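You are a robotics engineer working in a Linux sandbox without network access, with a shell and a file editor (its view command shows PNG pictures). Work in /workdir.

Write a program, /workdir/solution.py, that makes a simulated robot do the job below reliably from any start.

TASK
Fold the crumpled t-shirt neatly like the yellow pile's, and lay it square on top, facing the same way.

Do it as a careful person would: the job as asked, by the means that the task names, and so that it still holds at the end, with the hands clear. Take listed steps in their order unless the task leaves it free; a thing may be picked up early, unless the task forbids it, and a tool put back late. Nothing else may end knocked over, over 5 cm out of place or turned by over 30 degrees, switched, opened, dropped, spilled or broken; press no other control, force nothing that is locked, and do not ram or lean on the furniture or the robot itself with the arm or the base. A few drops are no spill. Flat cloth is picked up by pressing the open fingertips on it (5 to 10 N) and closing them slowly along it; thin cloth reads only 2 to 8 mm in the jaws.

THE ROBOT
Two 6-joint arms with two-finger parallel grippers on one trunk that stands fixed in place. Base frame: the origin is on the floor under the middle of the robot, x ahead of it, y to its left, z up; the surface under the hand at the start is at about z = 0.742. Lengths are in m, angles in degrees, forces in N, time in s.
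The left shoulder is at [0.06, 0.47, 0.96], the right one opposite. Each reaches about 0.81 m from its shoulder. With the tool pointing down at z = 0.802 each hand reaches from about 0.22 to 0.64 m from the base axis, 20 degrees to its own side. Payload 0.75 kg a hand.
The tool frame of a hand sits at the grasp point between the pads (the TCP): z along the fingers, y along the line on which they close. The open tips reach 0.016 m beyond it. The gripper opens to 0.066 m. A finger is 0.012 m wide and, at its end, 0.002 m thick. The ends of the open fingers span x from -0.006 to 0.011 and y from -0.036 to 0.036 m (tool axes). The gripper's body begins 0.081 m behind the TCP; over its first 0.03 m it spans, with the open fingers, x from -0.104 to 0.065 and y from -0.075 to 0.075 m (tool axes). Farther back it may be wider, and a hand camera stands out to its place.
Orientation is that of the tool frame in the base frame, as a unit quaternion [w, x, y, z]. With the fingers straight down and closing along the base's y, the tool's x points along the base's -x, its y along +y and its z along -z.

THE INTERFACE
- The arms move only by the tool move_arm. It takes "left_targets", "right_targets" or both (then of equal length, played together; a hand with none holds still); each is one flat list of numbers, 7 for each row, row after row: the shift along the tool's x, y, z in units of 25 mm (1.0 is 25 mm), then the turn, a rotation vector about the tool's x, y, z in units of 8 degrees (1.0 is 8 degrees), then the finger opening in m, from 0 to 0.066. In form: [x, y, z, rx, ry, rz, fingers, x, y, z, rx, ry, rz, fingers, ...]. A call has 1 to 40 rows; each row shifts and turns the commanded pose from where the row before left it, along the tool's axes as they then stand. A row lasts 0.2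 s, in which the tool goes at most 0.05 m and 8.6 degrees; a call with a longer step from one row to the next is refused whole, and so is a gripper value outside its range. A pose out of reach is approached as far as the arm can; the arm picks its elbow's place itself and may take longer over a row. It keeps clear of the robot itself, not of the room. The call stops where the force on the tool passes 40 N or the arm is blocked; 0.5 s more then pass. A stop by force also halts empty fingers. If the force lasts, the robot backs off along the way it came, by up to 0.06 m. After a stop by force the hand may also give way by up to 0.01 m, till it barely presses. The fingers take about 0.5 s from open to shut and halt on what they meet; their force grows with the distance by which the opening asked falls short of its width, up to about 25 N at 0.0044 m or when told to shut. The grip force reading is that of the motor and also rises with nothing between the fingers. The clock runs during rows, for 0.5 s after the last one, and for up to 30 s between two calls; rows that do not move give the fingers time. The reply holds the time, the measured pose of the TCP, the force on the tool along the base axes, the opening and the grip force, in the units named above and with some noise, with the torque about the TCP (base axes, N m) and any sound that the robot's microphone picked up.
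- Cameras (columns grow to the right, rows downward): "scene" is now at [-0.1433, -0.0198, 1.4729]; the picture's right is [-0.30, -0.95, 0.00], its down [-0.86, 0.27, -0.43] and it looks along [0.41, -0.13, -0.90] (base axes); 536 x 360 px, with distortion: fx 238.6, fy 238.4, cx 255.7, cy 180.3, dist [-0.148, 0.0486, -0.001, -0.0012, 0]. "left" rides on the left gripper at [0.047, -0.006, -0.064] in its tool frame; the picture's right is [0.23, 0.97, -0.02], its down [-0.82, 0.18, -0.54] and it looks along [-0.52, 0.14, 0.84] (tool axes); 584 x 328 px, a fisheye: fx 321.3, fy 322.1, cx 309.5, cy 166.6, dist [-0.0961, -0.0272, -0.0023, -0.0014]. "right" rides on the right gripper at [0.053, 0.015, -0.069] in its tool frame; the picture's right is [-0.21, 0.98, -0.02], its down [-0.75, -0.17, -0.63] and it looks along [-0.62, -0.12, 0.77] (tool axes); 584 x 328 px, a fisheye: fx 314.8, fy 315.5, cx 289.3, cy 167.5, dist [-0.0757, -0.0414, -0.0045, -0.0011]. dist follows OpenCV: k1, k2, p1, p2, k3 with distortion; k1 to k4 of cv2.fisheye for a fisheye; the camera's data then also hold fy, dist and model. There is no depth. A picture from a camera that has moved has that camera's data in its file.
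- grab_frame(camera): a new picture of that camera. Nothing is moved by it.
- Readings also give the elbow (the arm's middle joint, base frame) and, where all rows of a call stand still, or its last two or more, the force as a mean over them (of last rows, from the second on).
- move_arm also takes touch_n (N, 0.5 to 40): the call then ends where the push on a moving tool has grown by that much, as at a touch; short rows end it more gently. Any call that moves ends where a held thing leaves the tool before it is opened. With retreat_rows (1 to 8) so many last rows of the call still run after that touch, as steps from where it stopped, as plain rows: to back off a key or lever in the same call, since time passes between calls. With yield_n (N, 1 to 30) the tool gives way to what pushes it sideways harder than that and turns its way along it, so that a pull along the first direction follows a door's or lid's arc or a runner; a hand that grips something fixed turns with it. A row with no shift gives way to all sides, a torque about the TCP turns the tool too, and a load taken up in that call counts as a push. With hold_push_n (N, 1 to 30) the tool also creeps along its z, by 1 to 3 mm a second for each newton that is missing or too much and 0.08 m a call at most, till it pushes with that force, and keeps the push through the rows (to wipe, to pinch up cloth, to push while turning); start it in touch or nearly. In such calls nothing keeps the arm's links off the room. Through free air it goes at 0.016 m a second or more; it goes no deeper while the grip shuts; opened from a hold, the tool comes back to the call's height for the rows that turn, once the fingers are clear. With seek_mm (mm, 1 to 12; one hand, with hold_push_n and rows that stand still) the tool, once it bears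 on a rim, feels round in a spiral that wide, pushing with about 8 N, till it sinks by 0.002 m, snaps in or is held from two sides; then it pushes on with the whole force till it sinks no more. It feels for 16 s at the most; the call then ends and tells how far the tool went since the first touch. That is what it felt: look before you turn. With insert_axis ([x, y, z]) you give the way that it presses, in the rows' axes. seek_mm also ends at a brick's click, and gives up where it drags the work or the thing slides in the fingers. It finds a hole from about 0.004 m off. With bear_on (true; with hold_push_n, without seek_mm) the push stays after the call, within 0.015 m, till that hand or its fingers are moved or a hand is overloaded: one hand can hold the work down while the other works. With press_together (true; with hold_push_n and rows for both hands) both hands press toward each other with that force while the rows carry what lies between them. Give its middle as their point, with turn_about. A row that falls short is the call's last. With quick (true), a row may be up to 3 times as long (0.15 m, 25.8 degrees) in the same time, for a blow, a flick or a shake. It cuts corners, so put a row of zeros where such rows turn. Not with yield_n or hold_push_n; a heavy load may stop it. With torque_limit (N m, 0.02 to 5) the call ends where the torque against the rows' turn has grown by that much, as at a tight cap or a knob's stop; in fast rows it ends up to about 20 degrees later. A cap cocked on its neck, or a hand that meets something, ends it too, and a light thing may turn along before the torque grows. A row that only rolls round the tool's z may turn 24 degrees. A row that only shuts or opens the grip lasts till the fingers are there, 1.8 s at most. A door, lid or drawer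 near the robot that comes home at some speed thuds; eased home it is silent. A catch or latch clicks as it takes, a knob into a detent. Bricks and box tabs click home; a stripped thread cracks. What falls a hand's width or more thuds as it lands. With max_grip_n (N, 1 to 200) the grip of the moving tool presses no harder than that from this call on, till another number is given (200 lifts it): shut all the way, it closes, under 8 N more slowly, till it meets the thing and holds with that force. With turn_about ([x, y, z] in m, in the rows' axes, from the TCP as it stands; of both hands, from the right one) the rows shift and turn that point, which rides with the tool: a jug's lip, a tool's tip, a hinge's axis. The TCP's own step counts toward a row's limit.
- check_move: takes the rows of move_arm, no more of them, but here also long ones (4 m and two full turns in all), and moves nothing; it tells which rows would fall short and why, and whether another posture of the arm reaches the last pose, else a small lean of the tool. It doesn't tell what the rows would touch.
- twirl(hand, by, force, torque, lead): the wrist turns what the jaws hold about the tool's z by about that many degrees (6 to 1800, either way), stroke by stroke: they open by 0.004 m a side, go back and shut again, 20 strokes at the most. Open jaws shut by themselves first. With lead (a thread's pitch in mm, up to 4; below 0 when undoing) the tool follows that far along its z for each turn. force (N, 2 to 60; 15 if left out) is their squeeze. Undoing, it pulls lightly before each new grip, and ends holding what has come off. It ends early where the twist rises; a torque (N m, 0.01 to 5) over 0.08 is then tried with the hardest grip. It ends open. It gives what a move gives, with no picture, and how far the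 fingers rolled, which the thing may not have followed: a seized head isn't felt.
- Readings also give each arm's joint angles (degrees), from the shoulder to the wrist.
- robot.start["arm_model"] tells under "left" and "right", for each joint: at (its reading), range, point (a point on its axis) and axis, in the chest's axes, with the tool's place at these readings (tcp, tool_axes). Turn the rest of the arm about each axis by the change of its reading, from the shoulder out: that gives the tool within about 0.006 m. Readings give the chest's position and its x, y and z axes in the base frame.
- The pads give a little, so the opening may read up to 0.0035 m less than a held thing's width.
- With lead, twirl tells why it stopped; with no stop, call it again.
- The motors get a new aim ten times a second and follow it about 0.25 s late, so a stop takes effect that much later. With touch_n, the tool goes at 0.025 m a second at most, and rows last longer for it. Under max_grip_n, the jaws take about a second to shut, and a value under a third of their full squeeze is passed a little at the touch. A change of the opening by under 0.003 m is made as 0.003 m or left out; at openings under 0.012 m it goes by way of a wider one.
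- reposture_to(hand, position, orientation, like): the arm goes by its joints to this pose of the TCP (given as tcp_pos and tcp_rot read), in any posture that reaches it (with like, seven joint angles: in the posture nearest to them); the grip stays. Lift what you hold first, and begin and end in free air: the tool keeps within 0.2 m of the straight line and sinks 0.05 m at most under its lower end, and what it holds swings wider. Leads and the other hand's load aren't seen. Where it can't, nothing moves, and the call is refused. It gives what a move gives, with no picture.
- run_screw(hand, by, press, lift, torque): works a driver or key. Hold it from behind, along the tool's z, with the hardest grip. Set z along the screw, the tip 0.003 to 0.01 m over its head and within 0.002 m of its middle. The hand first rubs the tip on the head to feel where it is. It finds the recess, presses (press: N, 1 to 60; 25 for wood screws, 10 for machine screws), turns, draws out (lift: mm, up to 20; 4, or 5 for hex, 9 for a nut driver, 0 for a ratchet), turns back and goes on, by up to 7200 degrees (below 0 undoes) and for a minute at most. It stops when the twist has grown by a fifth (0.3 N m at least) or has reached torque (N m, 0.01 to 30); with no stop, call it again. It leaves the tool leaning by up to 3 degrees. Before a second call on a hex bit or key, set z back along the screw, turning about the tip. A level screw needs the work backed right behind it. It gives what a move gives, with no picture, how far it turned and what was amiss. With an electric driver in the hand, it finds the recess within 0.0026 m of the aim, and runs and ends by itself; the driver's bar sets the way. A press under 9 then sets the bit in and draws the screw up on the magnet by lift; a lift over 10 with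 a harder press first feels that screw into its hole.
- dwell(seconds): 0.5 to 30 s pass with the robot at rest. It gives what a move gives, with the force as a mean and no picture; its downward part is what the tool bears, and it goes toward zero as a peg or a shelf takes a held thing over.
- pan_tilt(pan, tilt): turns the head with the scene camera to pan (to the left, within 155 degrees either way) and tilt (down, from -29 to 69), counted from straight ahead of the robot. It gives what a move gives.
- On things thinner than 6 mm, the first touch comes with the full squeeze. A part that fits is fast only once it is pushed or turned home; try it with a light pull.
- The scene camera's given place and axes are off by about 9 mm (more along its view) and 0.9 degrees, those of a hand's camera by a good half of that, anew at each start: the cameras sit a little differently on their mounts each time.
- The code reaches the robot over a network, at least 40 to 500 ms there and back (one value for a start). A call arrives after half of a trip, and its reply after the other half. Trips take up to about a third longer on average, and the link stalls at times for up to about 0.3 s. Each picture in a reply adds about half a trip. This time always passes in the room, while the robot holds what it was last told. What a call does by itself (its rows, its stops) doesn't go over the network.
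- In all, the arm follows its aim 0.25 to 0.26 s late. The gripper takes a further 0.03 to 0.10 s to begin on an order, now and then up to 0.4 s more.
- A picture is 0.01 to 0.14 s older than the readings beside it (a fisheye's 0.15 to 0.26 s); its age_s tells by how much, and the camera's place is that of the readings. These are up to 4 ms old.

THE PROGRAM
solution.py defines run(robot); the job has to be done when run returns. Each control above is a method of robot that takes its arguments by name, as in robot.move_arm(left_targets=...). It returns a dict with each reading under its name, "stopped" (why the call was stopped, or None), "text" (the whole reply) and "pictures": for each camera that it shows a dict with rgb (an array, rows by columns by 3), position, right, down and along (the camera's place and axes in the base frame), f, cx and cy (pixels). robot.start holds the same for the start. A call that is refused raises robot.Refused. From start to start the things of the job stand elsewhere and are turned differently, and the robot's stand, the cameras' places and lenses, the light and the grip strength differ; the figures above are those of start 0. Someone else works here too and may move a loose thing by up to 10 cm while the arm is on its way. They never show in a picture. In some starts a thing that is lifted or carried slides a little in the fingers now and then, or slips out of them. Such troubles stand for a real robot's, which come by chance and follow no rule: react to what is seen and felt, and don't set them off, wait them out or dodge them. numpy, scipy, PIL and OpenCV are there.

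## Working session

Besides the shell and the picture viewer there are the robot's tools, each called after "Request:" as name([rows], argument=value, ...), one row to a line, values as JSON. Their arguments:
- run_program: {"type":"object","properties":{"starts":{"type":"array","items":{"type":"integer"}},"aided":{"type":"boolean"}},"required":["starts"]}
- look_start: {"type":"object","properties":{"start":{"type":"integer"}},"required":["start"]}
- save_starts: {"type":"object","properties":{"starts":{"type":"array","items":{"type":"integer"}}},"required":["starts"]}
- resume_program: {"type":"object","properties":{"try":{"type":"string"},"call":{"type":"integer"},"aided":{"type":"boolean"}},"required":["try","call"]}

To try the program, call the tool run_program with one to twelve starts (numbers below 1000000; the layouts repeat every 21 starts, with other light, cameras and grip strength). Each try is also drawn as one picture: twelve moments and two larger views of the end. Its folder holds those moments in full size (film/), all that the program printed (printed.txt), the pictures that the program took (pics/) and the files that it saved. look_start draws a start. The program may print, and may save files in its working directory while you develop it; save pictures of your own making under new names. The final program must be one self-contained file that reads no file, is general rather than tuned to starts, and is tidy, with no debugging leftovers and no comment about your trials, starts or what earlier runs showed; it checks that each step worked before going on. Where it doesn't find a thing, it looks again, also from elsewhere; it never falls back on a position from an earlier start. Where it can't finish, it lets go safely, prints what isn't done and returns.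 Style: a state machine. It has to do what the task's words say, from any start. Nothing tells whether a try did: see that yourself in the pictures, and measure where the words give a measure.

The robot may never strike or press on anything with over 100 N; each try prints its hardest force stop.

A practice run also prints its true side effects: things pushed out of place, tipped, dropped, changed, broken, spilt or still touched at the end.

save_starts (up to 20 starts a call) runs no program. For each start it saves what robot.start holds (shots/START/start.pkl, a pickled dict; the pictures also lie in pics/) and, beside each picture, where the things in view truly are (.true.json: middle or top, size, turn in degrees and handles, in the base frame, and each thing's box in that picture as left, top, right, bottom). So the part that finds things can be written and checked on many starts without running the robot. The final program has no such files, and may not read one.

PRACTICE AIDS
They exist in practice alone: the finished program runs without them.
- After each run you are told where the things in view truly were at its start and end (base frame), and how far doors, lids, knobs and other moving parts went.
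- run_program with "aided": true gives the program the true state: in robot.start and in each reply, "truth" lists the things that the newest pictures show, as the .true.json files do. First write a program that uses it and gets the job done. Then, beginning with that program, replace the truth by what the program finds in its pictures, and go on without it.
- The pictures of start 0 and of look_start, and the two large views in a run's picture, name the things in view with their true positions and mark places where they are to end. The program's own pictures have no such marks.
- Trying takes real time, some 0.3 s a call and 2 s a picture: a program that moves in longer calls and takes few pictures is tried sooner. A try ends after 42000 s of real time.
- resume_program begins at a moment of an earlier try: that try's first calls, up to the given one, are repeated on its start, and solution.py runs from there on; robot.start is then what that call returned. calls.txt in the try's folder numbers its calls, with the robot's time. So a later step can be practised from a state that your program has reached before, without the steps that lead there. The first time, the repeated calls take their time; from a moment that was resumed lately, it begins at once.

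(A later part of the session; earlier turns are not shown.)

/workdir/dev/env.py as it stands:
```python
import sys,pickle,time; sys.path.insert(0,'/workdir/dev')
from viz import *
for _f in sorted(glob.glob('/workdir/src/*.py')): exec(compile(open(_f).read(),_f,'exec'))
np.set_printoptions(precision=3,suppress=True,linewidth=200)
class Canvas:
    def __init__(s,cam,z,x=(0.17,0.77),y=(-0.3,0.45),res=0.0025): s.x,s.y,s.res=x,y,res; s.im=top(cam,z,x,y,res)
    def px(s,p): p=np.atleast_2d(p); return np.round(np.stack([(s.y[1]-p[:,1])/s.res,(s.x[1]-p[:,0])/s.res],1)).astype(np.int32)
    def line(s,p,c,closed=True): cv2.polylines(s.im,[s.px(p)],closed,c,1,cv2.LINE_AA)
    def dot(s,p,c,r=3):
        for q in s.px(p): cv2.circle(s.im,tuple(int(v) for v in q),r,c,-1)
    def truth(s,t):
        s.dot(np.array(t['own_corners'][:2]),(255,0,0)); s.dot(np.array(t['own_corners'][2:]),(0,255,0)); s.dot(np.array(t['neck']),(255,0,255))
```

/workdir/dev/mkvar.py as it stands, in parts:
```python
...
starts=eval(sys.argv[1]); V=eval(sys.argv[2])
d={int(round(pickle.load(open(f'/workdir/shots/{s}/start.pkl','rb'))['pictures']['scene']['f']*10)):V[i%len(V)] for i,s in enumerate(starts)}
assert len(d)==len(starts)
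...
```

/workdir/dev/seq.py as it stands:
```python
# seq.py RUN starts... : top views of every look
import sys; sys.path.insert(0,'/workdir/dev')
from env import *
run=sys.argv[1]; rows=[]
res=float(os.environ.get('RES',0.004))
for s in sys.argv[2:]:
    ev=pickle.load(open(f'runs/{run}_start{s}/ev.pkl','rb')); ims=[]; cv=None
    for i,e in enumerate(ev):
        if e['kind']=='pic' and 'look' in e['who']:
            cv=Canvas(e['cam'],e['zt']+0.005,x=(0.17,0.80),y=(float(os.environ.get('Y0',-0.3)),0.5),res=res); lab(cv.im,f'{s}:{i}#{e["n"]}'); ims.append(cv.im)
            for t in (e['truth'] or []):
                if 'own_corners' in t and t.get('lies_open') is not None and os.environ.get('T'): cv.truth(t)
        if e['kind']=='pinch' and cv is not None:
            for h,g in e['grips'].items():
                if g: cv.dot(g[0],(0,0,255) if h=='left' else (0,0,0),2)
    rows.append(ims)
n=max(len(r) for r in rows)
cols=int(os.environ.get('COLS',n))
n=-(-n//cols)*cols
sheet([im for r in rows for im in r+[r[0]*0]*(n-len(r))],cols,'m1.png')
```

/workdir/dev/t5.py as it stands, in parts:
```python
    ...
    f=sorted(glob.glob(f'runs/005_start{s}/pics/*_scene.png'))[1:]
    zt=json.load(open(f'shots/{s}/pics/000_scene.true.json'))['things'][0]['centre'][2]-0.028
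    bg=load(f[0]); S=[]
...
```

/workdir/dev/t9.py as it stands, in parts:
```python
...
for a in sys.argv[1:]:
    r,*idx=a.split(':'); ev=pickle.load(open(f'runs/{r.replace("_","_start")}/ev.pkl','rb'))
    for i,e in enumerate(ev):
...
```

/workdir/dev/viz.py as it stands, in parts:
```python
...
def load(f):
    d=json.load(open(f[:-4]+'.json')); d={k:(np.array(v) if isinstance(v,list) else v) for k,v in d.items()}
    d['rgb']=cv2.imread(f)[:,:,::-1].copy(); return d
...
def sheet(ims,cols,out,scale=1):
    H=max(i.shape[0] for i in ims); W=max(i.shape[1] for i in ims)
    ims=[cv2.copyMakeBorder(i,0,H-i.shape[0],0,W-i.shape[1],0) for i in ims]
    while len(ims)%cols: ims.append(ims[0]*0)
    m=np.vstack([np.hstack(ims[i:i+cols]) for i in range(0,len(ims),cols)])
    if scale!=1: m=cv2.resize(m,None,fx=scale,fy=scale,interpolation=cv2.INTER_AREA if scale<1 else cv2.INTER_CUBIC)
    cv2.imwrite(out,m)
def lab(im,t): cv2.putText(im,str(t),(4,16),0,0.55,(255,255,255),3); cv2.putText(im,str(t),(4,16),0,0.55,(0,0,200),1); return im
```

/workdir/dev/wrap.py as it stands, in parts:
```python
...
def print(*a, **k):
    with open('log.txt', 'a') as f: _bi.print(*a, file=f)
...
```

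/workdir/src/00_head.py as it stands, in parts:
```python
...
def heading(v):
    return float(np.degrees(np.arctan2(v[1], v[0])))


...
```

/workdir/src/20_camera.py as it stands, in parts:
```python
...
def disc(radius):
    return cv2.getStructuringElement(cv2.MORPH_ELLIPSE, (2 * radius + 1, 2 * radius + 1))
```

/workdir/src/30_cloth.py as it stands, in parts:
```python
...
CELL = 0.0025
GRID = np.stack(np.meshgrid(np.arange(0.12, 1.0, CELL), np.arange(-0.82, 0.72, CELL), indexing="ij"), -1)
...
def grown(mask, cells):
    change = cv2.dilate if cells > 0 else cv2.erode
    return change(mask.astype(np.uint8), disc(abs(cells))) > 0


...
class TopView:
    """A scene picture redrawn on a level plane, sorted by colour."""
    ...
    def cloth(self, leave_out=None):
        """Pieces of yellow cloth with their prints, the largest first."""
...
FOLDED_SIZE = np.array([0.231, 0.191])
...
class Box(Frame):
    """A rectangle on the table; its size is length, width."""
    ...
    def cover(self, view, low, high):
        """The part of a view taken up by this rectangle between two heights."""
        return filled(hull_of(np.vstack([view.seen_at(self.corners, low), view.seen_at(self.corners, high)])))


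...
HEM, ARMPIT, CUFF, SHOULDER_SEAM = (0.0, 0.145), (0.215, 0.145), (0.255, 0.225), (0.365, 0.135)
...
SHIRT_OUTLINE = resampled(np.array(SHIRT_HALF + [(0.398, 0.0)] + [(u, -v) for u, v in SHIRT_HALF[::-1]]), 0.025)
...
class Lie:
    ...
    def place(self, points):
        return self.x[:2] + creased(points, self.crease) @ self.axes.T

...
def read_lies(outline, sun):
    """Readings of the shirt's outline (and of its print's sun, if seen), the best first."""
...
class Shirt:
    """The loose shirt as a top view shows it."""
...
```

Request:
run_program(starts=[0,1,2,3,4,5,7,8,11,12,13,19], aided=true)

```text
start 0: the program ran to its end; ended at 130 s after 64 calls; force stops 0; side effects: none; picture: runs/029_start0/film.png
truly, at the start (base frame, m): yellow souvenir t-shirt middle [0.412, 0.068, 0.77], its own corners (two of the hem, then the upper outer ends) [[0.347, 0.073, 0.744], [0.392, -0.007, 0.744], [0.427, -0.027, 0.743], [0.352, 0.14, 0.743]], the middle of its top edge [0.514, 0.068, 0.744], 20% lying open; folded yellow t-shirt middle [0.323, -0.268, 0.773], turned -83.0 degrees; folded yellow t-shirt middle [0.335, -0.26, 0.752], turned -86.0 degrees
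truly, at the end (base frame, m): yellow souvenir t-shirt middle [0.455, 0.143, 0.748], its own corners (two of the hem, then the upper outer ends) [[0.675, 0.249, 0.744], [0.586, -0.05, 0.744], [0.301, -0.063, 0.75], [0.475, 0.316, 0.744]], the middle of its top edge [0.481, 0.11, 0.752], 66% lying open; folded yellow t-shirt middle [0.322, -0.268, 0.773], turned -84.0 degrees

start 1: the program ran to its end; ended at 103 s after 55 calls; force stops 0; side effects: none; picture: runs/029_start1/film.png
truly, at the start (base frame, m): yellow souvenir t-shirt middle [0.494, 0.022, 0.767], its own corners (two of the hem, then the upper outer ends) [[0.432, 0.045, 0.741], [0.454, -0.044, 0.741], [0.482, -0.074, 0.74], [0.456, 0.108, 0.74]], the middle of its top edge [0.592, -0.006, 0.741], 20% lying open; folded yellow t-shirt middle [0.505, -0.301, 0.77], turned -95.0 degrees; folded yellow t-shirt middle [0.515, -0.304, 0.749], turned -98.0 degrees
truly, at the end (base frame, m): yellow souvenir t-shirt middle [0.492, 0.027, 0.762], its own corners (two of the hem, then the upper outer ends) [[0.436, 0.061, 0.741], [0.446, -0.04, 0.741], [0.481, -0.065, 0.74], [0.461, 0.116, 0.74]], the middle of its top edge [0.594, -0.006, 0.741], 21% lying open

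start 2: the program ran to its end; ended at 124 s after 64 calls; force stops 0; side effects: none; picture: runs/029_start2/film.png
truly, at the start (base frame, m): yellow souvenir t-shirt middle [0.459, -0.115, 0.768], its own corners (two of the hem, then the upper outer ends) [[0.394, -0.113, 0.741], [0.443, -0.19, 0.741], [0.479, -0.209, 0.741], [0.396, -0.045, 0.741]], the middle of its top edge [0.561, -0.11, 0.741], 20% lying open; folded yellow t-shirt middle [0.445, -0.505, 0.771], turned -88.0 degrees; folded yellow t-shirt middle [0.458, -0.496, 0.75], turned -90.0 degrees
truly, at the end (base frame, m): yellow souvenir t-shirt middle [0.454, 0.149, 0.746], its own corners (two of the hem, then the upper outer ends) [[0.676, 0.253, 0.741], [0.585, -0.044, 0.743], [0.285, -0.051, 0.749], [0.506, 0.362, 0.741]], the middle of its top edge [0.476, 0.109, 0.746], 68% lying open; folded yellow t-shirt middle [0.444, -0.504, 0.771], turned -88.0 degrees; folded yellow t-shirt middle [0.456, -0.496, 0.75], turned -90.0 degrees

start 3: the program ran to its end; ended at 97 s after 55 calls; force stops 0; side effects: none; picture: runs/029_start3/film.png
truly, at the start (base frame, m): yellow souvenir t-shirt middle [0.492, -0.047, 0.765], its own corners (two of the hem, then the upper outer ends) [[0.428, -0.035, 0.739], [0.464, -0.119, 0.739], [0.496, -0.144, 0.738], [0.441, 0.031, 0.738]], the middle of its top edge [0.593, -0.059, 0.739], 21% lying open
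truly, at the end (base frame, m): yellow souvenir t-shirt middle [0.489, -0.046, 0.76], its own corners (two of the hem, then the upper outer ends) [[0.429, -0.036, 0.739], [0.458, -0.121, 0.739], [0.497, -0.143, 0.738], [0.441, 0.042, 0.738]], the middle of its top edge [0.594, -0.06, 0.739], 22% lying open; folded yellow t-shirt middle [0.541, -0.427, 0.768], turned -88.0 degrees

start 4: the program ran to its end; ended at 134 s after 64 calls; force stops 0; side effects: none; picture: runs/029_start4/film.png
truly, at the start (base frame, m): yellow souvenir t-shirt middle [0.408, -0.011, 0.765], its own corners (two of the hem, then the upper outer ends) [[0.357, 0.03, 0.739], [0.35, -0.061, 0.739], [0.367, -0.098, 0.738], [0.4, 0.082, 0.738]], the middle of its top edge [0.493, -0.068, 0.739], 20% lying open; folded yellow t-shirt middle [0.351, -0.306, 0.768], turned -118.0 degrees; folded yellow t-shirt middle [0.359, -0.303, 0.747], turned -121.0 degrees
truly, at the end (base frame, m): yellow souvenir t-shirt middle [0.433, 0.138, 0.745], its own corners (two of the hem, then the upper outer ends) [[0.656, 0.219, 0.739], [0.535, -0.064, 0.739], [0.299, -0.046, 0.745], [0.469, 0.331, 0.738]], the middle of its top edge [0.459, 0.103, 0.743], 63% lying open; folded yellow t-shirt middle [0.351, -0.306, 0.768], turned -118.0 degrees; folded yellow t-shirt middle [0.36, -0.303, 0.747], turned -121.0 degrees

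start 5: the program ran to its end; ended at 108 s after 54 calls; force stops 0; side effects: none; picture: runs/029_start5/film.png
truly, at the start (base frame, m): yellow souvenir t-shirt middle [0.392, -0.124, 0.76], its own corners (two of the hem, then the upper outer ends) [[0.342, -0.082, 0.734], [0.333, -0.174, 0.734], [0.35, -0.211, 0.733], [0.385, -0.031, 0.733]], the middle of its top edge [0.476, -0.182, 0.734], 21% lying open; folded yellow t-shirt middle [0.386, -0.427, 0.763], turned -93.0 degrees; folded yellow t-shirt middle [0.396, -0.427, 0.742], turned -96.0 degrees
truly, at the end (base frame, m): yellow souvenir t-shirt middle [0.388, -0.12, 0.757], its own corners (two of the hem, then the upper outer ends) [[0.33, -0.086, 0.734], [0.332, -0.18, 0.736], [0.363, -0.217, 0.733], [0.368, -0.025, 0.733]], the middle of its top edge [0.477, -0.177, 0.734], 21% lying open; folded yellow t-shirt middle [0.386, -0.427, 0.763], turned -93.0 degrees; folded yellow t-shirt middle [0.396, -0.427, 0.742], turned -96.0 degrees

start 7: the program ran to its end; ended at 132 s after 64 calls; force stops 0; side effects: none; picture: runs/029_start7/film.png
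truly, at the start (base frame, m): yellow souvenir t-shirt middle [0.469, 0.124, 0.776], its own corners (two of the hem, then the upper outer ends) [[0.408, 0.147, 0.749], [0.429, 0.057, 0.749], [0.457, 0.028, 0.749], [0.432, 0.209, 0.749]], the middle of its top edge [0.567, 0.095, 0.749], 20% lying open
truly, at the end (base frame, m): yellow souvenir t-shirt middle [0.444, 0.166, 0.755], its own corners (two of the hem, then the upper outer ends) [[0.668, 0.262, 0.749], [0.573, -0.026, 0.757], [0.284, -0.025, 0.756], [0.46, 0.356, 0.749]], the middle of its top edge [0.466, 0.133, 0.756], 66% lying open

start 8: the program ran to its end; ended at 98 s after 55 calls; force stops 0; side effects: none; picture: runs/029_start8/film.png
truly, at the start (base frame, m): yellow souvenir t-shirt middle [0.403, 0.071, 0.76], its own corners (two of the hem, then the upper outer ends) [[0.339, 0.062, 0.734], [0.4, -0.006, 0.734], [0.439, -0.019, 0.733], [0.33, 0.129, 0.733]], the middle of its top edge [0.503, 0.092, 0.734], 20% lying open; folded yellow t-shirt middle [0.424, -0.266, 0.763], turned -56.0 degrees; folded yellow t-shirt middle [0.429, -0.261, 0.742], turned -59.0 degrees
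truly, at the end (base frame, m): yellow souvenir t-shirt middle [0.402, 0.076, 0.755], its own corners (two of the hem, then the upper outer ends) [[0.336, 0.064, 0.734], [0.395, -0.005, 0.734], [0.45, -0.013, 0.733], [0.329, 0.136, 0.735]], the middle of its top edge [0.505, 0.085, 0.734], 21% lying open

start 11: the program ran to its end; ended at 124 s after 63 calls; force stops 0; side effects: none; picture: runs/029_start11/film.png
truly, at the start (base frame, m): yellow souvenir t-shirt middle [0.437, -0.104, 0.776], its own corners (two of the hem, then the upper outer ends) [[0.372, -0.097, 0.75], [0.414, -0.178, 0.75], [0.449, -0.2, 0.749], [0.38, -0.03, 0.749]], the middle of its top edge [0.538, -0.108, 0.75], 21% lying open; folded yellow t-shirt middle [0.47, -0.344, 0.779], turned -95.0 degrees; folded yellow t-shirt middle [0.48, -0.346, 0.758], turned -98.0 degrees
truly, at the end (base frame, m): yellow souvenir t-shirt middle [0.462, 0.141, 0.754], its own corners (two of the hem, then the upper outer ends) [[0.678, 0.253, 0.75], [0.598, -0.054, 0.75], [0.288, -0.031, 0.754], [0.492, 0.353, 0.758]], the middle of its top edge [0.491, 0.097, 0.756], 67% lying open; folded yellow t-shirt middle [0.469, -0.344, 0.779], turned -95.0 degrees

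start 12: the program ran to its end; ended at 103 s after 56 calls; force stops 0; side effects: none; picture: runs/029_start12/film.png
truly, at the start (base frame, m): yellow souvenir t-shirt middle [0.426, -0.182, 0.767], its own corners (two of the hem, then the upper outer ends) [[0.369, -0.15, 0.741], [0.377, -0.242, 0.741], [0.4, -0.275, 0.74], [0.402, -0.092, 0.74]], the middle of its top edge [0.518, -0.225, 0.741], 20% lying open; folded yellow t-shirt middle [0.4, -0.508, 0.771], turned -92.0 degrees; folded yellow t-shirt middle [0.412, -0.503, 0.749], turned -94.0 degrees
truly, at the end (base frame, m): yellow souvenir t-shirt middle [0.426, -0.182, 0.767], its own corners (two of the hem, then the upper outer ends) [[0.369, -0.15, 0.741], [0.376, -0.241, 0.741], [0.4, -0.275, 0.74], [0.405, -0.1, 0.74]], the middle of its top edge [0.518, -0.225, 0.741], 20% lying open; folded yellow t-shirt middle [0.398, -0.508, 0.771], turned -92.0 degrees; folded yellow t-shirt middle [0.411, -0.503, 0.749], turned -94.0 degrees

start 13: the program ran to its end; ended at 87 s after 52 calls; force stops 0; side effects: none; picture: runs/029_start13/film.png
truly, at the start (base frame, m): yellow souvenir t-shirt middle [0.305, 0.049, 0.759], its own corners (two of the hem, then the upper outer ends) [[0.244, 0.071, 0.733], [0.266, -0.018, 0.733], [0.295, -0.047, 0.733], [0.267, 0.134, 0.733]], the middle of its top edge [0.404, 0.022, 0.733], 20% lying open; folded yellow t-shirt middle [0.463, -0.258, 0.763], turned -100.0 degrees; folded yellow t-shirt middle [0.473, -0.259, 0.741], turned -102.0 degrees
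truly, at the end (base frame, m): yellow souvenir t-shirt middle [0.307, 0.048, 0.757], its own corners (two of the hem, then the upper outer ends) [[0.243, 0.07, 0.733], [0.262, -0.021, 0.734], [0.303, -0.049, 0.734], [0.267, 0.134, 0.732]], the middle of its top edge [0.409, 0.027, 0.733], 21% lying open

start 19: the program ran to its end; ended at 122 s after 65 calls; force stops 2, the hardest at 40 N; side effects: none; picture: runs/029_start19/film.png
truly, at the start (base frame, m): yellow souvenir t-shirt middle [0.427, -0.122, 0.771], its own corners (two of the hem, then the upper outer ends) [[0.37, -0.088, 0.745], [0.376, -0.18, 0.745], [0.398, -0.214, 0.744], [0.405, -0.031, 0.744]], the middle of its top edge [0.518, -0.167, 0.745], 21% lying open; folded yellow t-shirt middle [0.304, -0.479, 0.774], turned -103.0 degrees; folded yellow t-shirt middle [0.314, -0.483, 0.753], turned -106.0 degrees
truly, at the end (base frame, m): yellow souvenir t-shirt middle [0.457, 0.148, 0.749], its own corners (two of the hem, then the upper outer ends) [[0.666, 0.239, 0.751], [0.589, -0.047, 0.75], [0.295, -0.047, 0.751], [0.473, 0.357, 0.744]], the middle of its top edge [0.488, 0.112, 0.749], 65% lying open; folded yellow t-shirt middle [0.305, -0.479, 0.774], turned -103.0 degrees; folded yellow t-shirt middle [0.314, -0.483, 0.753], turned -106.0 degrees
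```

```bash
cd /workdir; sed -n '/STATE assess/,$p' runs/029_start1/log.txt | cut -c1-260 | head -30;  sed -n '/STATE assess/,$p' runs/029_start19/log.txt | cut -c1-260 | head -60; T=1 RES=0.003 python3 dev/seq.py 029 0 2 4 7 11 19
```

```text
STATE assess call 21 wall 31
  #22 t=32.8 w=35 rows=8 {'quick': True} 
       l goal [0.27 0.52 1.04 0.   0.  ] err [-1. -0. -6.] F [-0.3, 0.7, -0.4] w 0.0301 0.0 J [-13, -27, 0, 118, 0, 90, -13]
       r goal [ 0.27 -0.6   1.06  0.    0.  ] err [-3. -0. -4.] F [-0.2, -1.0, -1.8] w 0.0301 0.0 J [-32, -20, 0, 108, 1, 93, -32]
  picture 1 call #23 look/_bp2
STATE draw_out call 23 wall 36
  pinch {'left': array([  0.432,   0.095,   0.74 , -45.232,   0.   ,   0.035,   0.   ])} () {}
  #24 t=35.3 w=38 rows=7 {'quick': True} 
       l goal [  0.432   0.095   0.84  -45.232   0.   ] err [-0.  2. -1.] F [-3.0, 1.7, -0.2] w 0.035 0.0 J [46, 42, 0, 66, 0, 73, 1]
  #25 t=36.4 w=45 rows=2  
       l goal [  0.432   0.095   0.77  -45.232   0.   ] err [ 3. -2.  2.] F [0.5, -0.2, 1.0] w 0.035 0.1 J [46, 48, 0, 68, 0, 65, 1]
  #26 t=37.5 w=69 rows=2  
       l goal [  0.426   0.099   0.741 -45.232   0.   ] err [ 3. -1.  3.] F [0.2, 0.0, 1.2] w 0.035 0.0 J [46, 49, 0, 71, 0, 60, 1]
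  #27 t=40.2 w=147 rows=6 {'hold_push_n': 6} 
       l goal [  0.426   0.099   0.741 -45.232   0.   ] err [8. 1. 2.] F [2.3, -0.4, 7.4] w 0.0031 33.1 J [45, 49, 0, 71, -1, 59, 0]
  #28 t=44.1 w=205 rows=16  
       l goal [  0.44  -0.11   1.26 -55.     0.  ] err [  4.  -9. -24.] F [1.7, -2.2, 0.3] w 0.0 25.8 J [57, 34, 0, 33, -1, 37, 3]
draw_out: the cloth slipped out of the fingers
STATE recover call 28 wall 205
  #29 t=45.6 w=206 rows=3  
       l goal [  0.402  -0.053   1.274 -55.      0.   ] err [  5. -11. -20.] F [0.3, -0.8, 0.2] w 0.04 0.1 J [58, 27, 0, 32, -1, 59, 3]
STATE assess call 29 wall 206
  #30 t=48.1 w=208 rows=9 {'quick': True} 
       l goal [0.27 0.52 1.04 0.   0.  ] err [ 2. -2.  0.] F [1.2, 1.5, 0.3] w 0.04 0.1 J [-12, -26, 0, 116, 0, 91, -12]
  picture 3 call #31 look/_bp2
STATE draw_out call 31 wall 209
  pinch {'left': array([  0.433,   0.101,   0.74 , -44.673,   0.   ,   0.035,   0.   ])} () {}
  #32 t=50.7 w=211 rows=7 {'quick': True} 
       l goal [  0.433   0.101   0.84  -44.673   0.   ] err [-5.  6. -6.] F [-2.3, 2.6, -0.6] w 0.035 0.1 J [45, 40, 0, 69, 0, 72, 0]
  #33 t=51.8 w=212 rows=2  
STATE assess call 22 wall 38
  #23 t=30.5 w=41 rows=6 {'quick': True} 
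       l goal [0.27 0.52 1.04 0.   0.  ] err [-2. -1. -6.] F [-0.1, 0.1, -1.3] w 0.03 0.1 J [-13, -27, 0, 118, 0, 90, -13]
       r goal [ 0.27 -0.6   1.06  0.    0.  ] err [ 1.  1. -9.] F [0.3, 0.7, -0.6] w 0.03 0.1 J [-32, -20, 0, 109, 0, 92, -32]
  picture 1 call #24 look/_bp2
STATE open_heap call 24 wall 43
  pinch {'left': array([  0.375,  -0.035,   0.743, -40.   ,   6.   ,   0.035,   0.   ]), 'right': array([ 0.402, -0.21 ,  0.743, 45.   ,  0.   ,  0.035,  0.   ])} () {}
  #25 t=33.2 w=45 rows=8 {'quick': True} 
       l goal [  0.375  -0.035   0.843 -40.      6.   ] err [-1.  4. -5.] F [-2.9, 4.3, -0.4] w 0.035 0.0 J [59, 55, 0, 41, -3, 80, 20]
       r goal [ 0.402 -0.21   0.843 45.     0.   ] err [-2. -5. -2.] F [-1.6, -0.9, 0.7] w 0.035 0.1 J [37, 23, 0, 98, 0, 59, -7]
  #26 t=34.2 w=51 rows=2  
       l goal [  0.375  -0.035   0.773 -40.      6.   ] err [ 1. -0.  0.] F [0.1, -0.9, 0.2] w 0.035 0.1 J [59, 60, 0, 44, -3, 71, 19]
       r goal [ 0.402 -0.21   0.773 45.     0.   ] err [ 3. -1.  2.] F [0.0, 0.1, 1.1] w 0.035 0.1 J [37, 31, 0, 100, 0, 49, -7]
  #27 t=35.2 w=79 rows=2  
       l goal [  0.373  -0.032   0.746 -40.      6.   ] err [2. 1. 1.] F [0.5, 0.2, 2.4] w 0.035 0.1 J [59, 61, 0, 47, -3, 67, 20]
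       r goal [ 0.396 -0.21   0.744 45.     0.   ] err [ 5. -3.  2.] F [0.5, 1.1, 0.5] w 0.035 0.0 J [37, 34, 0, 102, 0, 45, -7]
  #28 t=41.8 w=282 rows=6 {'hold_push_n': 6} 
       l goal [  0.373  -0.032   0.746 -40.      6.   ] err [ 3. -3. -0.] F [0.9, 0.4, 7.1] w 0.0031 32.9 J [59, 61, 0, 48, -3, 66, 20]
       r goal [ 0.396 -0.21   0.744 45.     0.   ] err [ 6. -2.  1.] F [2.0, -1.4, 7.3] w 0.0036 8.5 J [37, 34, 0, 102, -1, 44, -7]
  #29 t=45.9 w=452 rows=17  
       l goal [  0.764   0.229   1.084 -68.546   0.   ] err [ -0.   0. -27.] F [1.6, -0.6, -0.2] w 0.0031 32.7 J [19, 47, 0, 35, 0, 36, -49]
       r goal [ 0.624 -0.156  1.084 16.454  0.   ] err [ -0.   7. -27.] F [3.1, 1.5, 1.0] w 0.0036 7.7 J [30, 39, 0, 36, 0, 71, 12]
  #30 t=50.2 w=555 rows=18  
       l goal [  0.425   0.353   0.756 -68.546   0.   ] err [-2. -1. -3.] F [-0.1, -0.7, 1.2] w 0.0031 32.4 J [18, 28, 0, 112, 0, 41, -50]
       r goal [ 0.285 -0.033  0.756 16.454  0.   ] err [-2. -0. -1.] F [0.0, -0.7, 0.9] w 0.0036 7.7 J [63, 42, 0, 82, 0, 56, 46]
  #31 t=51.6 w=587 rows=3  
       l goal [  0.425   0.353   0.826 -68.546   0.   ] err [ -8.   2. -14.] F [-0.1, 0.6, -1.0] w 0.0403 0.0 J [18, 20, 0, 111, 0, 51, -50]
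       r goal [ 0.285 -0.033  0.826 16.454  0.   ] err [ -4.  -7. -19.] F [-0.6, -0.4, -1.3] w 0.0395 0.1 J [63, 37, 0, 81, 0, 64, 46]
STATE assess call 31 wall 587
  #32 t=54.1 w=591 rows=9 {'quick': True} 
       l goal [0.27 0.52 1.04 0.   0.  ] err [ -4.  -0. -10.] F [-0.4, 0.4, -0.1] w 0.0403 0.0 J [-13, -26, 0, 118, 0, 90, -13]
       r goal [ 0.27 -0.6   1.06  0.    0.  ] err [-5.  4. -6.] F [-0.2, 0.8, -1.2] w 0.0395 0.1 J [-32, -21, 0, 110, 0, 93, -32]
  picture 3 call #33 look/_bp2
STATE draw_out call 33 wall 593
  pinch {'left': array([  0.292,  -0.027,   0.743, -64.96 ,   0.   ,   0.035,   0.   ])} () {}
  #34 t=57.6 w=595 rows=8 {'quick': True} 
       l goal [  0.292  -0.027   0.843 -64.96    0.   ] err [ -3.   8. -11.] F [-1.0, 2.9, -0.3] w 0.0353 0.1 J [65, 47, 0, 58, 0, 77, 1]
  #35 t=58.6 w=600 rows=2  
       l goal [  0.292  -0.027   0.773 -64.96    0.   ] err [-1.  2. -5.] F [-0.9, -0.6, 0.5] w 0.0353 0.1 J [65, 53, 0, 59, 0, 69, 0]
  #36 t=59.6 w=626 rows=2  
       l goal [  0.291  -0.026   0.752 -64.96    0.   ] err [ 0.  1. -2.] F [0.1, 0.3, 4.9] w 0.0353 0.0 J [65, 54, 0, 60, 0, 66, 0]
  #37 t=62.6 w=724 rows=6 {'hold_push_n': 6} 
       l goal [  0.291  -0.026   0.752 -64.96    0.   ] err [ 5.  2. -3.] F [-1.1, 0.8, 7.9] w 0.0031 32.8 J [64, 54, 0, 60, 0, 66, 0]
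  #38 t=66.4 w=754 rows=15  
       l goal [  0.44   -0.11    1.263 -55.      0.   ] err [ -2.  -8. -22.] F [-0.7, 0.9, -1.5] w 0.0 24.1 J [57, 34, 0, 33, 1, 37, 1]
draw_out: the cloth slipped out of the fingers
STATE recover call 38 wall 754
  #39 t=67.8 w=756 rows=3  
       l goal [  0.402  -0.053   1.277 -55.      0.   ] err [ -0. -12. -23.] F [-0.2, -0.9, -1.3] w 0.04 0.0 J [57, 26, 0, 34, 1, 57, 1]
STATE assess call 39 wall 756
  #40 t=70.3 w=758 rows=9 {'quick': True} 
       l goal [0.27 0.52 1.04 0.   0.  ] err [ 3. -2. -2.] F [2.1, 0.5, 1.0] w 0.04 0.1 J [-12, -26, 0, 116, 0, 90, -13]
  picture 5 call #41 look/_bp2
STATE draw_out call 41 wall 759
  pinch {'left': array([  0.292,  -0.03 ,   0.743, -65.068,   0.   ,   0.035,   0.   ])} () {}
  #42 t=73.7 w=762 rows=8 {'quick': True} 
       l goal [  0.292  -0.03    0.843 -65.068   0.   ] err [-4.  3. -9.] F [-2.0, 3.8, 0.7] w 0.035 0.2 J [65, 48, 0, 54, 0, 79, 0]
  #43 t=74.8 w=762 rows=2  
       l goal [  0.292  -0.03    0.773 -65.068   0.   ] err [-3.  1. -4.] F [-0.2, -0.8, 1.1] w 0.035 0.0 J [65, 53, 0, 58, 0, 70, 0]
  #44 t=75.8 w=775 rows=2  
```

View /workdir/m1.png

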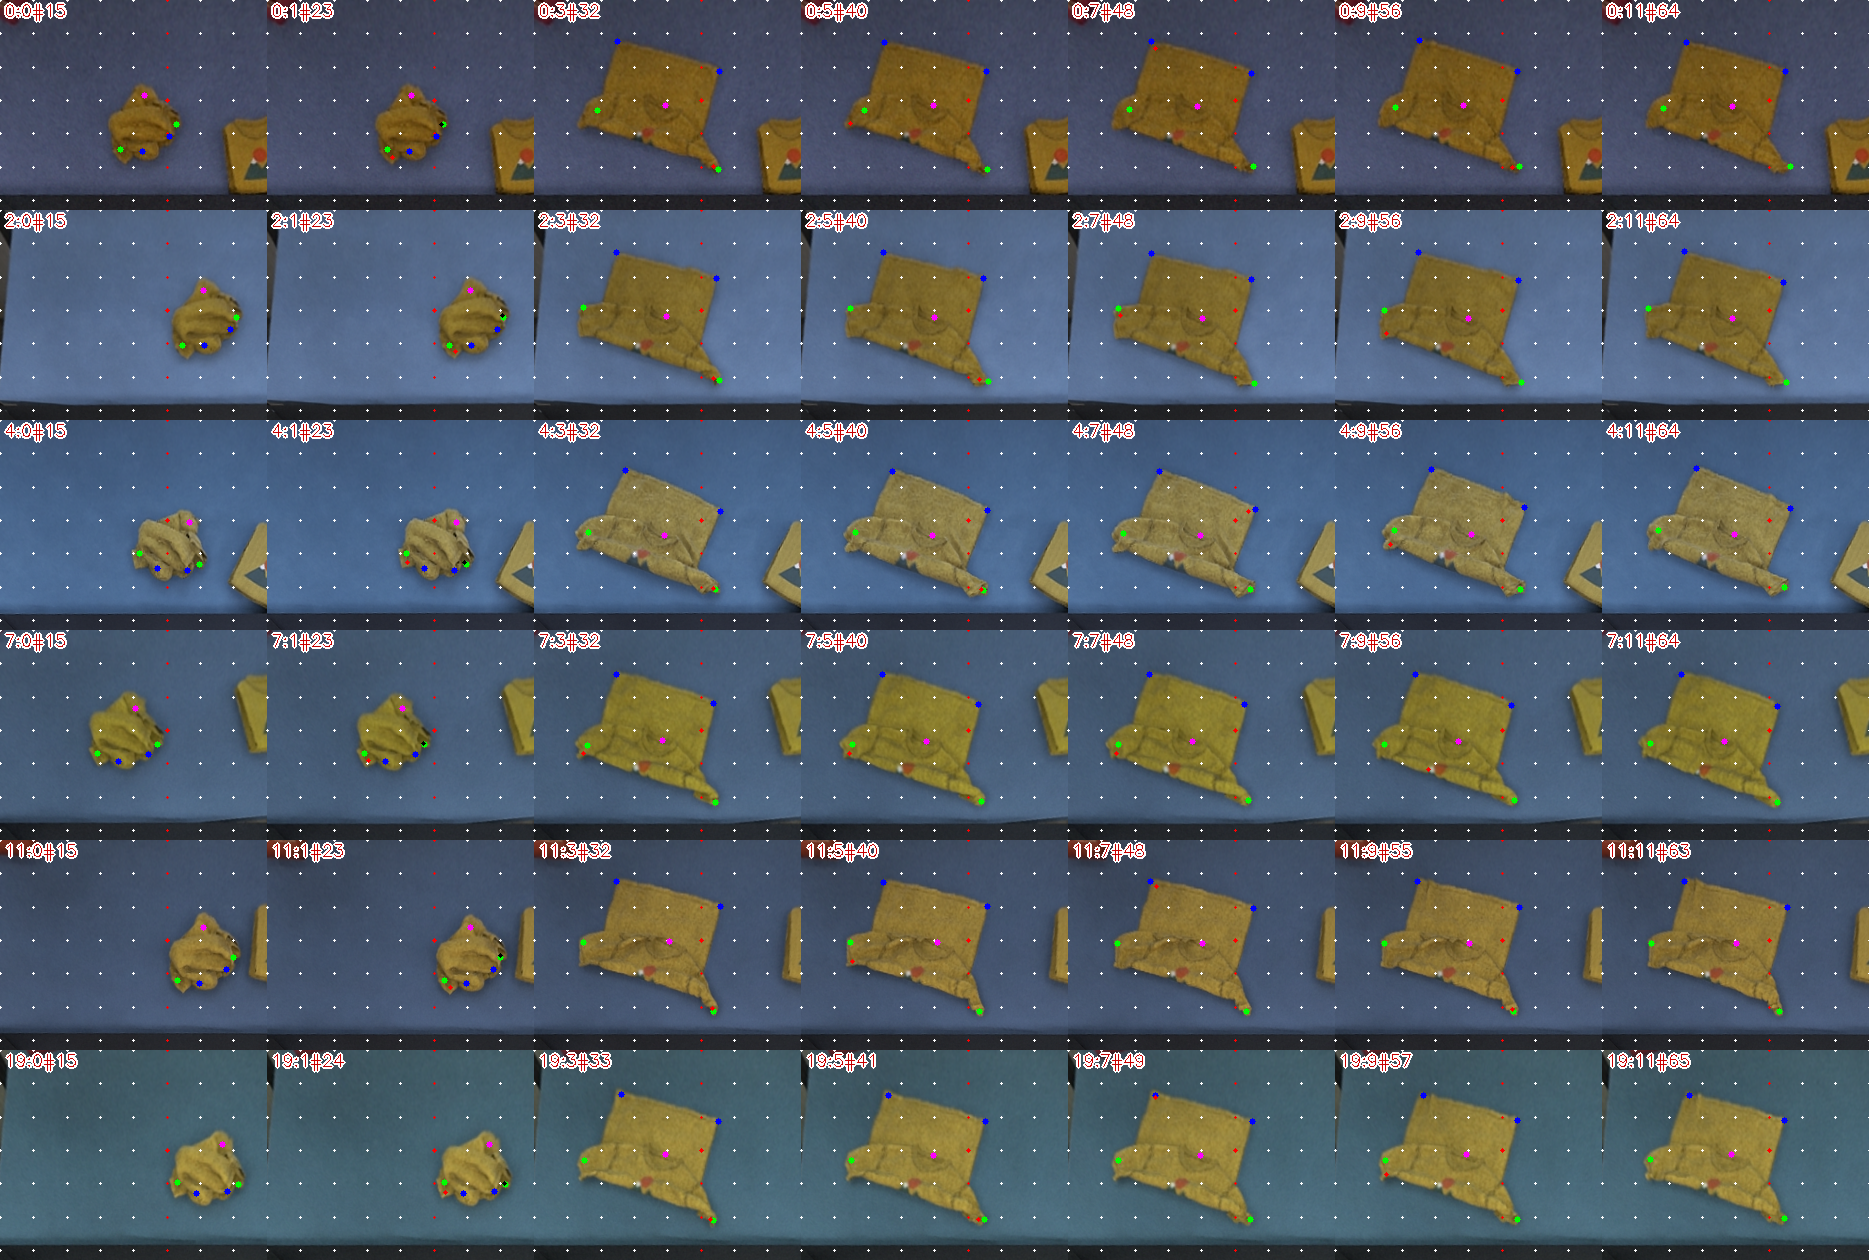

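```bash
cd /workdir && sed -n '1,/STATE assess/p' runs/029_start19/log.txt | cut -c1-260; sed -n '1,/TABLE/p' runs/007_start19/log.txt | cut -c1-260 | tail -14
```

```text
STATE survey call 0 wall 0
  #2 t=3.2 w=3 rows=7 {'quick': True} 
       l goal [0.27 0.52 1.04 0.   0.  ] err [-1.  0. -4.] F [1.4, 0.4, -0.3] w 0.0661 0.0 J [-14, -26, 0, 117, 1, 90, -14]
       r goal [ 0.27 -0.6   1.06  0.    0.  ] err [ 2. -1. -1.] F [1.3, -0.8, 0.7] w 0.0661 0.0 J [-32, -21, 0, 108, 1, 92, -32]
  #4 t=5.1 w=6 rows=6  
       l goal [0.3   0.38  0.857 0.    0.   ] err [ 2. -1.  4.] F [0.0, -0.1, 0.1] w 0.0661 0.0 J [20, -7, 0, 136, 1, 50, 19]
       r goal [ 0.32  -0.48   0.857  0.     0.   ] err [3. 0. 6.] F [0.9, -0.3, 1.1] w 0.0661 0.1 J [-2, -6, 0, 135, 0, 51, -2]
  #6 t=7.1 w=9 rows=6  
       l goal [0.55  0.33  0.857 0.    0.   ] err [-6. -3. -1.] F [-3.1, 0.0, 0.8] w 0.0661 0.0 J [16, 36, 0, 73, 1, 72, 16]
       r goal [ 0.3   -0.22   0.857  0.     0.   ] err [-0. -5.  0.] F [-1.1, -1.6, -0.2] w 0.0661 0.2 J [46, 8, 0, 118, -1, 54, 46]
  #8 t=8.9 w=11 rows=5  
       l goal [0.42  0.3   0.857 0.    0.   ] err [ 1. -1. -3.] F [2.7, 0.0, -1.3] w 0.0661 0.1 J [25, 18, 0, 104, 1, 59, 24]
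       r goal [ 0.35  -0.03   0.857  0.     0.   ] err [-0. -5. -4.] F [-1.4, -2.4, 0.5] w 0.0661 0.1 J [56, 40, 0, 66, -1, 75, 56]
  #10 t=11.1 w=14 rows=7  
       l goal [0.45  0.1   0.857 0.    0.   ] err [-1.  1.  3.] F [-3.1, 1.9, -0.1] w 0.0661 0.0 J [43, 42, 0, 61, 0, 77, 43]
       r goal [ 0.52  -0.25   0.857  0.     0.   ] err [-0. -3.  1.] F [-2.2, -1.8, 0.7] w 0.0661 0.0 J [25, 36, 0, 72, -1, 72, 26]
  #12 t=13.1 w=16 rows=6  
       l goal [0.29  0.1   0.857 0.    0.   ] err [ 1.  0. -4.] F [2.0, -1.7, -1.3] w 0.0661 0.1 J [58, 24, 0, 95, 0, 62, 58]
       r goal [ 0.58  -0.48   0.857  0.     0.   ] err [-2.  0.  2.] F [-2.6, -0.5, -0.3] w 0.0661 0.0 J [-1, 38, 0, 68, 0, 74, -1]
  #14 t=15.3 w=18 rows=7 {'quick': True} 
       l goal [0.27 0.52 1.04 0.   0.  ] err [-2.  0. -8.] F [-0.8, 0.2, -0.7] w 0.0661 0.1 J [-14, -26, 0, 118, 1, 89, -14]
       r goal [ 0.27 -0.6   1.06  0.    0.  ] err [ 2.  0. -2.] F [1.3, -0.9, 0.8] w 0.0661 0.1 J [-32, -21, 0, 108, 0, 92, -32]
  picture 0 call #15 look/_bp2
  #16 t=18.1 w=22 rows=9  
       l goal [  0.4     0.36    0.767 -17.928   0.   ] err [ 3. -3.  5.] F [0.0, -0.4, 0.4] w 0.03 0.0 J [18, 22, 0, 118, 1, 40, -1]
  #17 t=20.2 w=23 rows=2 {'touch_n': 4} ["stopped in row 2 (left hand): the force on the tool changed by as much as was asked; the commanded pose now lies on the row's line, as far along as the tool got"]
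       l goal [  0.4     0.36    0.717 -17.928   0.   ] err [ 4. -3. 26.] F [0.2, -1.4, 5.3] w 0.0302 0.1 J [18, 26, 0, 118, 1, 35, -1]
  #18 t=21.4 w=25 rows=1 {'touch_n': 4} ["stopped in row 1 (left hand): the force on the tool changed by as much as was asked; the commanded pose now lies on the row's line, as far along as the tool got"]
       l goal [  0.4     0.36    0.717 -17.928   0.   ] err [ 4. -3. 26.] F [0.3, -0.7, 4.6] w 0.0302 0.3 J [18, 26, 0, 118, 1, 35, -1]
  #19 t=23.6 w=27 rows=8  
       r goal [ 0.32  -0.479  0.818 -2.033  0.   ] err [ 7. -1.  5.] F [0.4, -1.6, 1.4] w 0.03 0.1 J [-2, 0, 0, 137, 0, 41, 0]
  #20 t=26.4 w=32 rows=2 {'touch_n': 4} ['stopped in row 2 (right hand): the force on the tool passed its limit at 40 N (the readings are from after the stop); the commanded pose is now the measured one']
       r goal [ 0.32  -0.479  0.748 -2.033  0.   ] err [ 9. -1. 34.] F [0.2, 0.4, 2.5] w 0.03 0.2 J [-2, 8, 0, 139, 0, 32, 0]
  #21 t=27.6 w=35 rows=1 {'touch_n': 4} ['stopped in row 1 (right hand): the force on the tool passed its limit at 40 N (the readings are from after the stop); the commanded pose is now the measured one']
       r goal [ 0.32  -0.479  0.748 -2.033  0.   ] err [10. -2. 31.] F [-2.6, 1.2, 3.3] w 0.0302 0.2 J [-2, 8, 0, 139, 0, 31, 0]
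  #22 t=28.7 w=38 rows=1 {'touch_n': 4} ["stopped in row 1 (right hand): the force on the tool changed by as much as was asked; the commanded pose now lies on the row's line, as far along as the tool got"]
       r goal [ 0.32  -0.479  0.748 -2.033  0.   ] err [10. -2. 33.] F [-1.3, 0.8, 2.4] w 0.0302 0.3 J [-2, 8, 0, 139, 0, 31, 0]
STATE assess call 22 wall 38
  picture 0 call #15 look/_bp2
  #16 t=18.6 w=14 rows=9  
       l goal [  0.4     0.36    0.767 -17.928   0.   ] err [ 3. -3.  5.] F [0.0, -0.4, 0.4] w 0.03 0.0
  #17 t=20.8 w=16 rows=2 {'touch_n': 4} ["stopped in row 2 (left hand): the force on the tool changed by as much as was asked; the commanded pose now lies on the row's line, as far along as the tool got"]
       l goal [  0.4     0.36    0.717 -17.928   0.   ] err [ 3. -3. 26.] F [0.6, -0.1, 4.7] w 0.0302 0.3
  #18 t=21.9 w=16 rows=1 {'touch_n': 4} ["stopped in row 1 (left hand): the force on the tool changed by as much as was asked; the commanded pose now lies on the row's line, as far along as the tool got"]
       l goal [  0.4     0.36    0.717 -17.928   0.   ] err [ 3. -3. 26.] F [-0.3, -0.9, 4.3] w 0.0302 0.9
  #19 t=24.1 w=18 rows=8  
       r goal [ 0.32  -0.48   0.818 -2.258  0.   ] err [ 7. -0.  4.] F [-0.2, -0.3, 0.6] w 0.03 0.1
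  #20 t=27.0 w=22 rows=2 {'touch_n': 4} ["stopped in row 2 (right hand): the force on the tool changed by as much as was asked; the commanded pose now lies on the row's line, as far along as the tool got"]
       r goal [ 0.32  -0.48   0.748 -2.258  0.   ] err [ 9. -1. 33.] F [-2.8, 0.6, 9.5] w 0.03 0.2
  #21 t=28.1 w=24 rows=1 {'touch_n': 4} ["stopped in row 1 (right hand): the force on the tool changed by as much as was asked; the commanded pose now lies on the row's line, as far along as the tool got"]
       r goal [ 0.32  -0.48   0.748 -2.258  0.   ] err [ 8. -1. 34.] F [-1.5, 0.7, 1.1] w 0.03 0.0
TABLE 0.7432784596533275 0.03887812178994676
```

```bash
cd /workdir && cat > dev/t8.py <<'E'
import sys; sys.path.insert(0,'/workdir/dev')
from env import *
import json
def report(name,sh,t):
    out=[]
    for R in (8,12):
        share = cv2.filter2D(sh.mask.astype(np.float32), -1, disc(R) / disc(R).sum())
        bl = share[tuple(np.round((sh.outline - GRID[0, 0]) / CELL).astype(int).T)]; tips=[]
        for i in np.argsort(bl):
            p=sh.outline[i]
            if len(tips)<5 and all(np.linalg.norm(p-q)>0.07 for q,_ in tips): tips.append((p,bl[i]))
        K=np.array(t['own_corners']+[t['neck']])[:,:2]
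        for p,b in tips:
            d=np.linalg.norm(K-p,axis=1); out.append(f"{'hHRLN'[d.argmin()] if d.min()<0.05 else '?'}{b:.2f}")
        out.append('|')
    print(name,*out)
for r in sorted(glob.glob('runs/029_*')):
    ev=pickle.load(open(r+'/ev.pkl','rb')); e=ev[1]
    v=TopView(e['cam'],e['zt']+0.006); P=Box(*e['pile'])
    sh=Shirt(v,v.cloth(grown(P.cover(v,e['zt'],e['zt']+0.04),2))[0])
    report(r[-7:],sh,[t for t in e['truth'] if 'own_corners' in t][0])
for s in (6,9,10,14,15,16,17,18):
    st=pickle.load(open(f'shots/{s}/start.pkl','rb')); t=[t for t in json.load(open(f'shots/{s}/pics/000_scene.true.json'))['things'] if 'own_corners' in t]
    if t: K=np.array(t[0]['own_corners']); print(s,K[3,:2],K[2,:2],round(heading(K[3]-K[2])))
E
python3 dev/t8.py
cat > dev/t10.py <<'E'
# t10.py RUN:ev ... : best lies
import sys; sys.path.insert(0,'/workdir/dev')
from env import *
ims=[]
for a in sys.argv[1:]:
    r,i=a.split(':'); e=pickle.load(open(f'runs/{r.replace("_","_start")}/ev.pkl','rb'))[int(i)]
    v=TopView(e['cam'],e['zt']+0.006); P=Box(*e['pile'][:2],FOLDED_SIZE)
    sh=Shirt(v,v.cloth(grown(P.cover(v,e['zt'],e['zt']+0.04),2))[0])
    lies=read_lies(sh.outline,sh.sun_seen if hasattr(sh,'sun_seen') else sh.sun and sh.sun.centre)
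    for lie in lies[:int(os.environ.get('N',3))]:
        cv=Canvas(e['cam'],e['zt']+0.006,res=0.0025); cv.line(lie.place(SHIRT_OUTLINE),(255,255,255))
        for s in (1,-1): cv.dot(lie.place(np.multiply(HEM,[1,s])),(255,0,0)); cv.dot(lie.place(np.multiply(CUFF,[1,s])),(0,255,0))
        ims.append(lab(cv.im,f'{a} {lie.cost:.0f} {sh.sun is not None}'))
sheet(ims,6,'m1.png')
E
python3 dev/t10.py 029_{0,2,4,7,11,19}:3
```

```text
_start0 L0.37 R0.38 N0.41 h0.44 ?0.44 | L0.35 R0.37 N0.38 h0.40 ?0.41 |
_start1 L0.33 R0.36 h0.40 N0.40 ?0.43 | L0.31 R0.35 N0.38 h0.38 ?0.40 |
start11 L0.32 R0.38 N0.40 ?0.43 h0.43 | L0.30 N0.36 R0.36 h0.40 ?0.42 |
start12 L0.32 R0.39 N0.41 ?0.43 h0.43 | L0.34 R0.37 N0.37 ?0.41 h0.43 |
start13 R0.36 N0.37 L0.38 ?0.41 ?0.42 | L0.35 N0.36 R0.36 ?0.40 h0.42 |
start19 L0.32 R0.37 ?0.40 N0.41 h0.42 | L0.30 R0.36 N0.38 h0.39 ?0.39 |
_start2 L0.34 N0.38 R0.40 h0.44 ?0.46 | L0.32 N0.34 R0.38 h0.41 ?0.44 |
_start3 L0.35 R0.38 N0.40 h0.42 ?0.44 | L0.32 N0.36 R0.36 h0.39 ?0.42 |
_start4 R0.32 L0.32 N0.35 h0.41 ?0.41 | L0.30 R0.33 N0.35 ?0.39 h0.40 |
_start5 L0.33 R0.34 N0.40 h0.41 ?0.42 | L0.31 R0.35 h0.39 N0.39 ?0.40 |
_start7 L0.35 R0.36 N0.39 h0.41 ?0.43 | L0.32 R0.35 N0.38 h0.39 ?0.40 |
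_start8 L0.36 R0.37 N0.41 h0.42 ?0.43 | L0.33 R0.36 N0.36 h0.40 ?0.42 |
6 [0.362 0.044] [ 0.468 -0.106] 125
9 [0.419 0.056] [ 0.427 -0.127] 93
10 [ 0.306 -0.105] [ 0.396 -0.264] 120
14 [0.351 0.   ] [ 0.408 -0.174] 108
15 [0.393 0.087] [ 0.444 -0.089] 106
16 [0.416 0.046] [ 0.469 -0.129] 107
17 [ 0.402 -0.069] [ 0.445 -0.247] 104
18 [ 0.408 -0.003] [ 0.476 -0.173] 112
```

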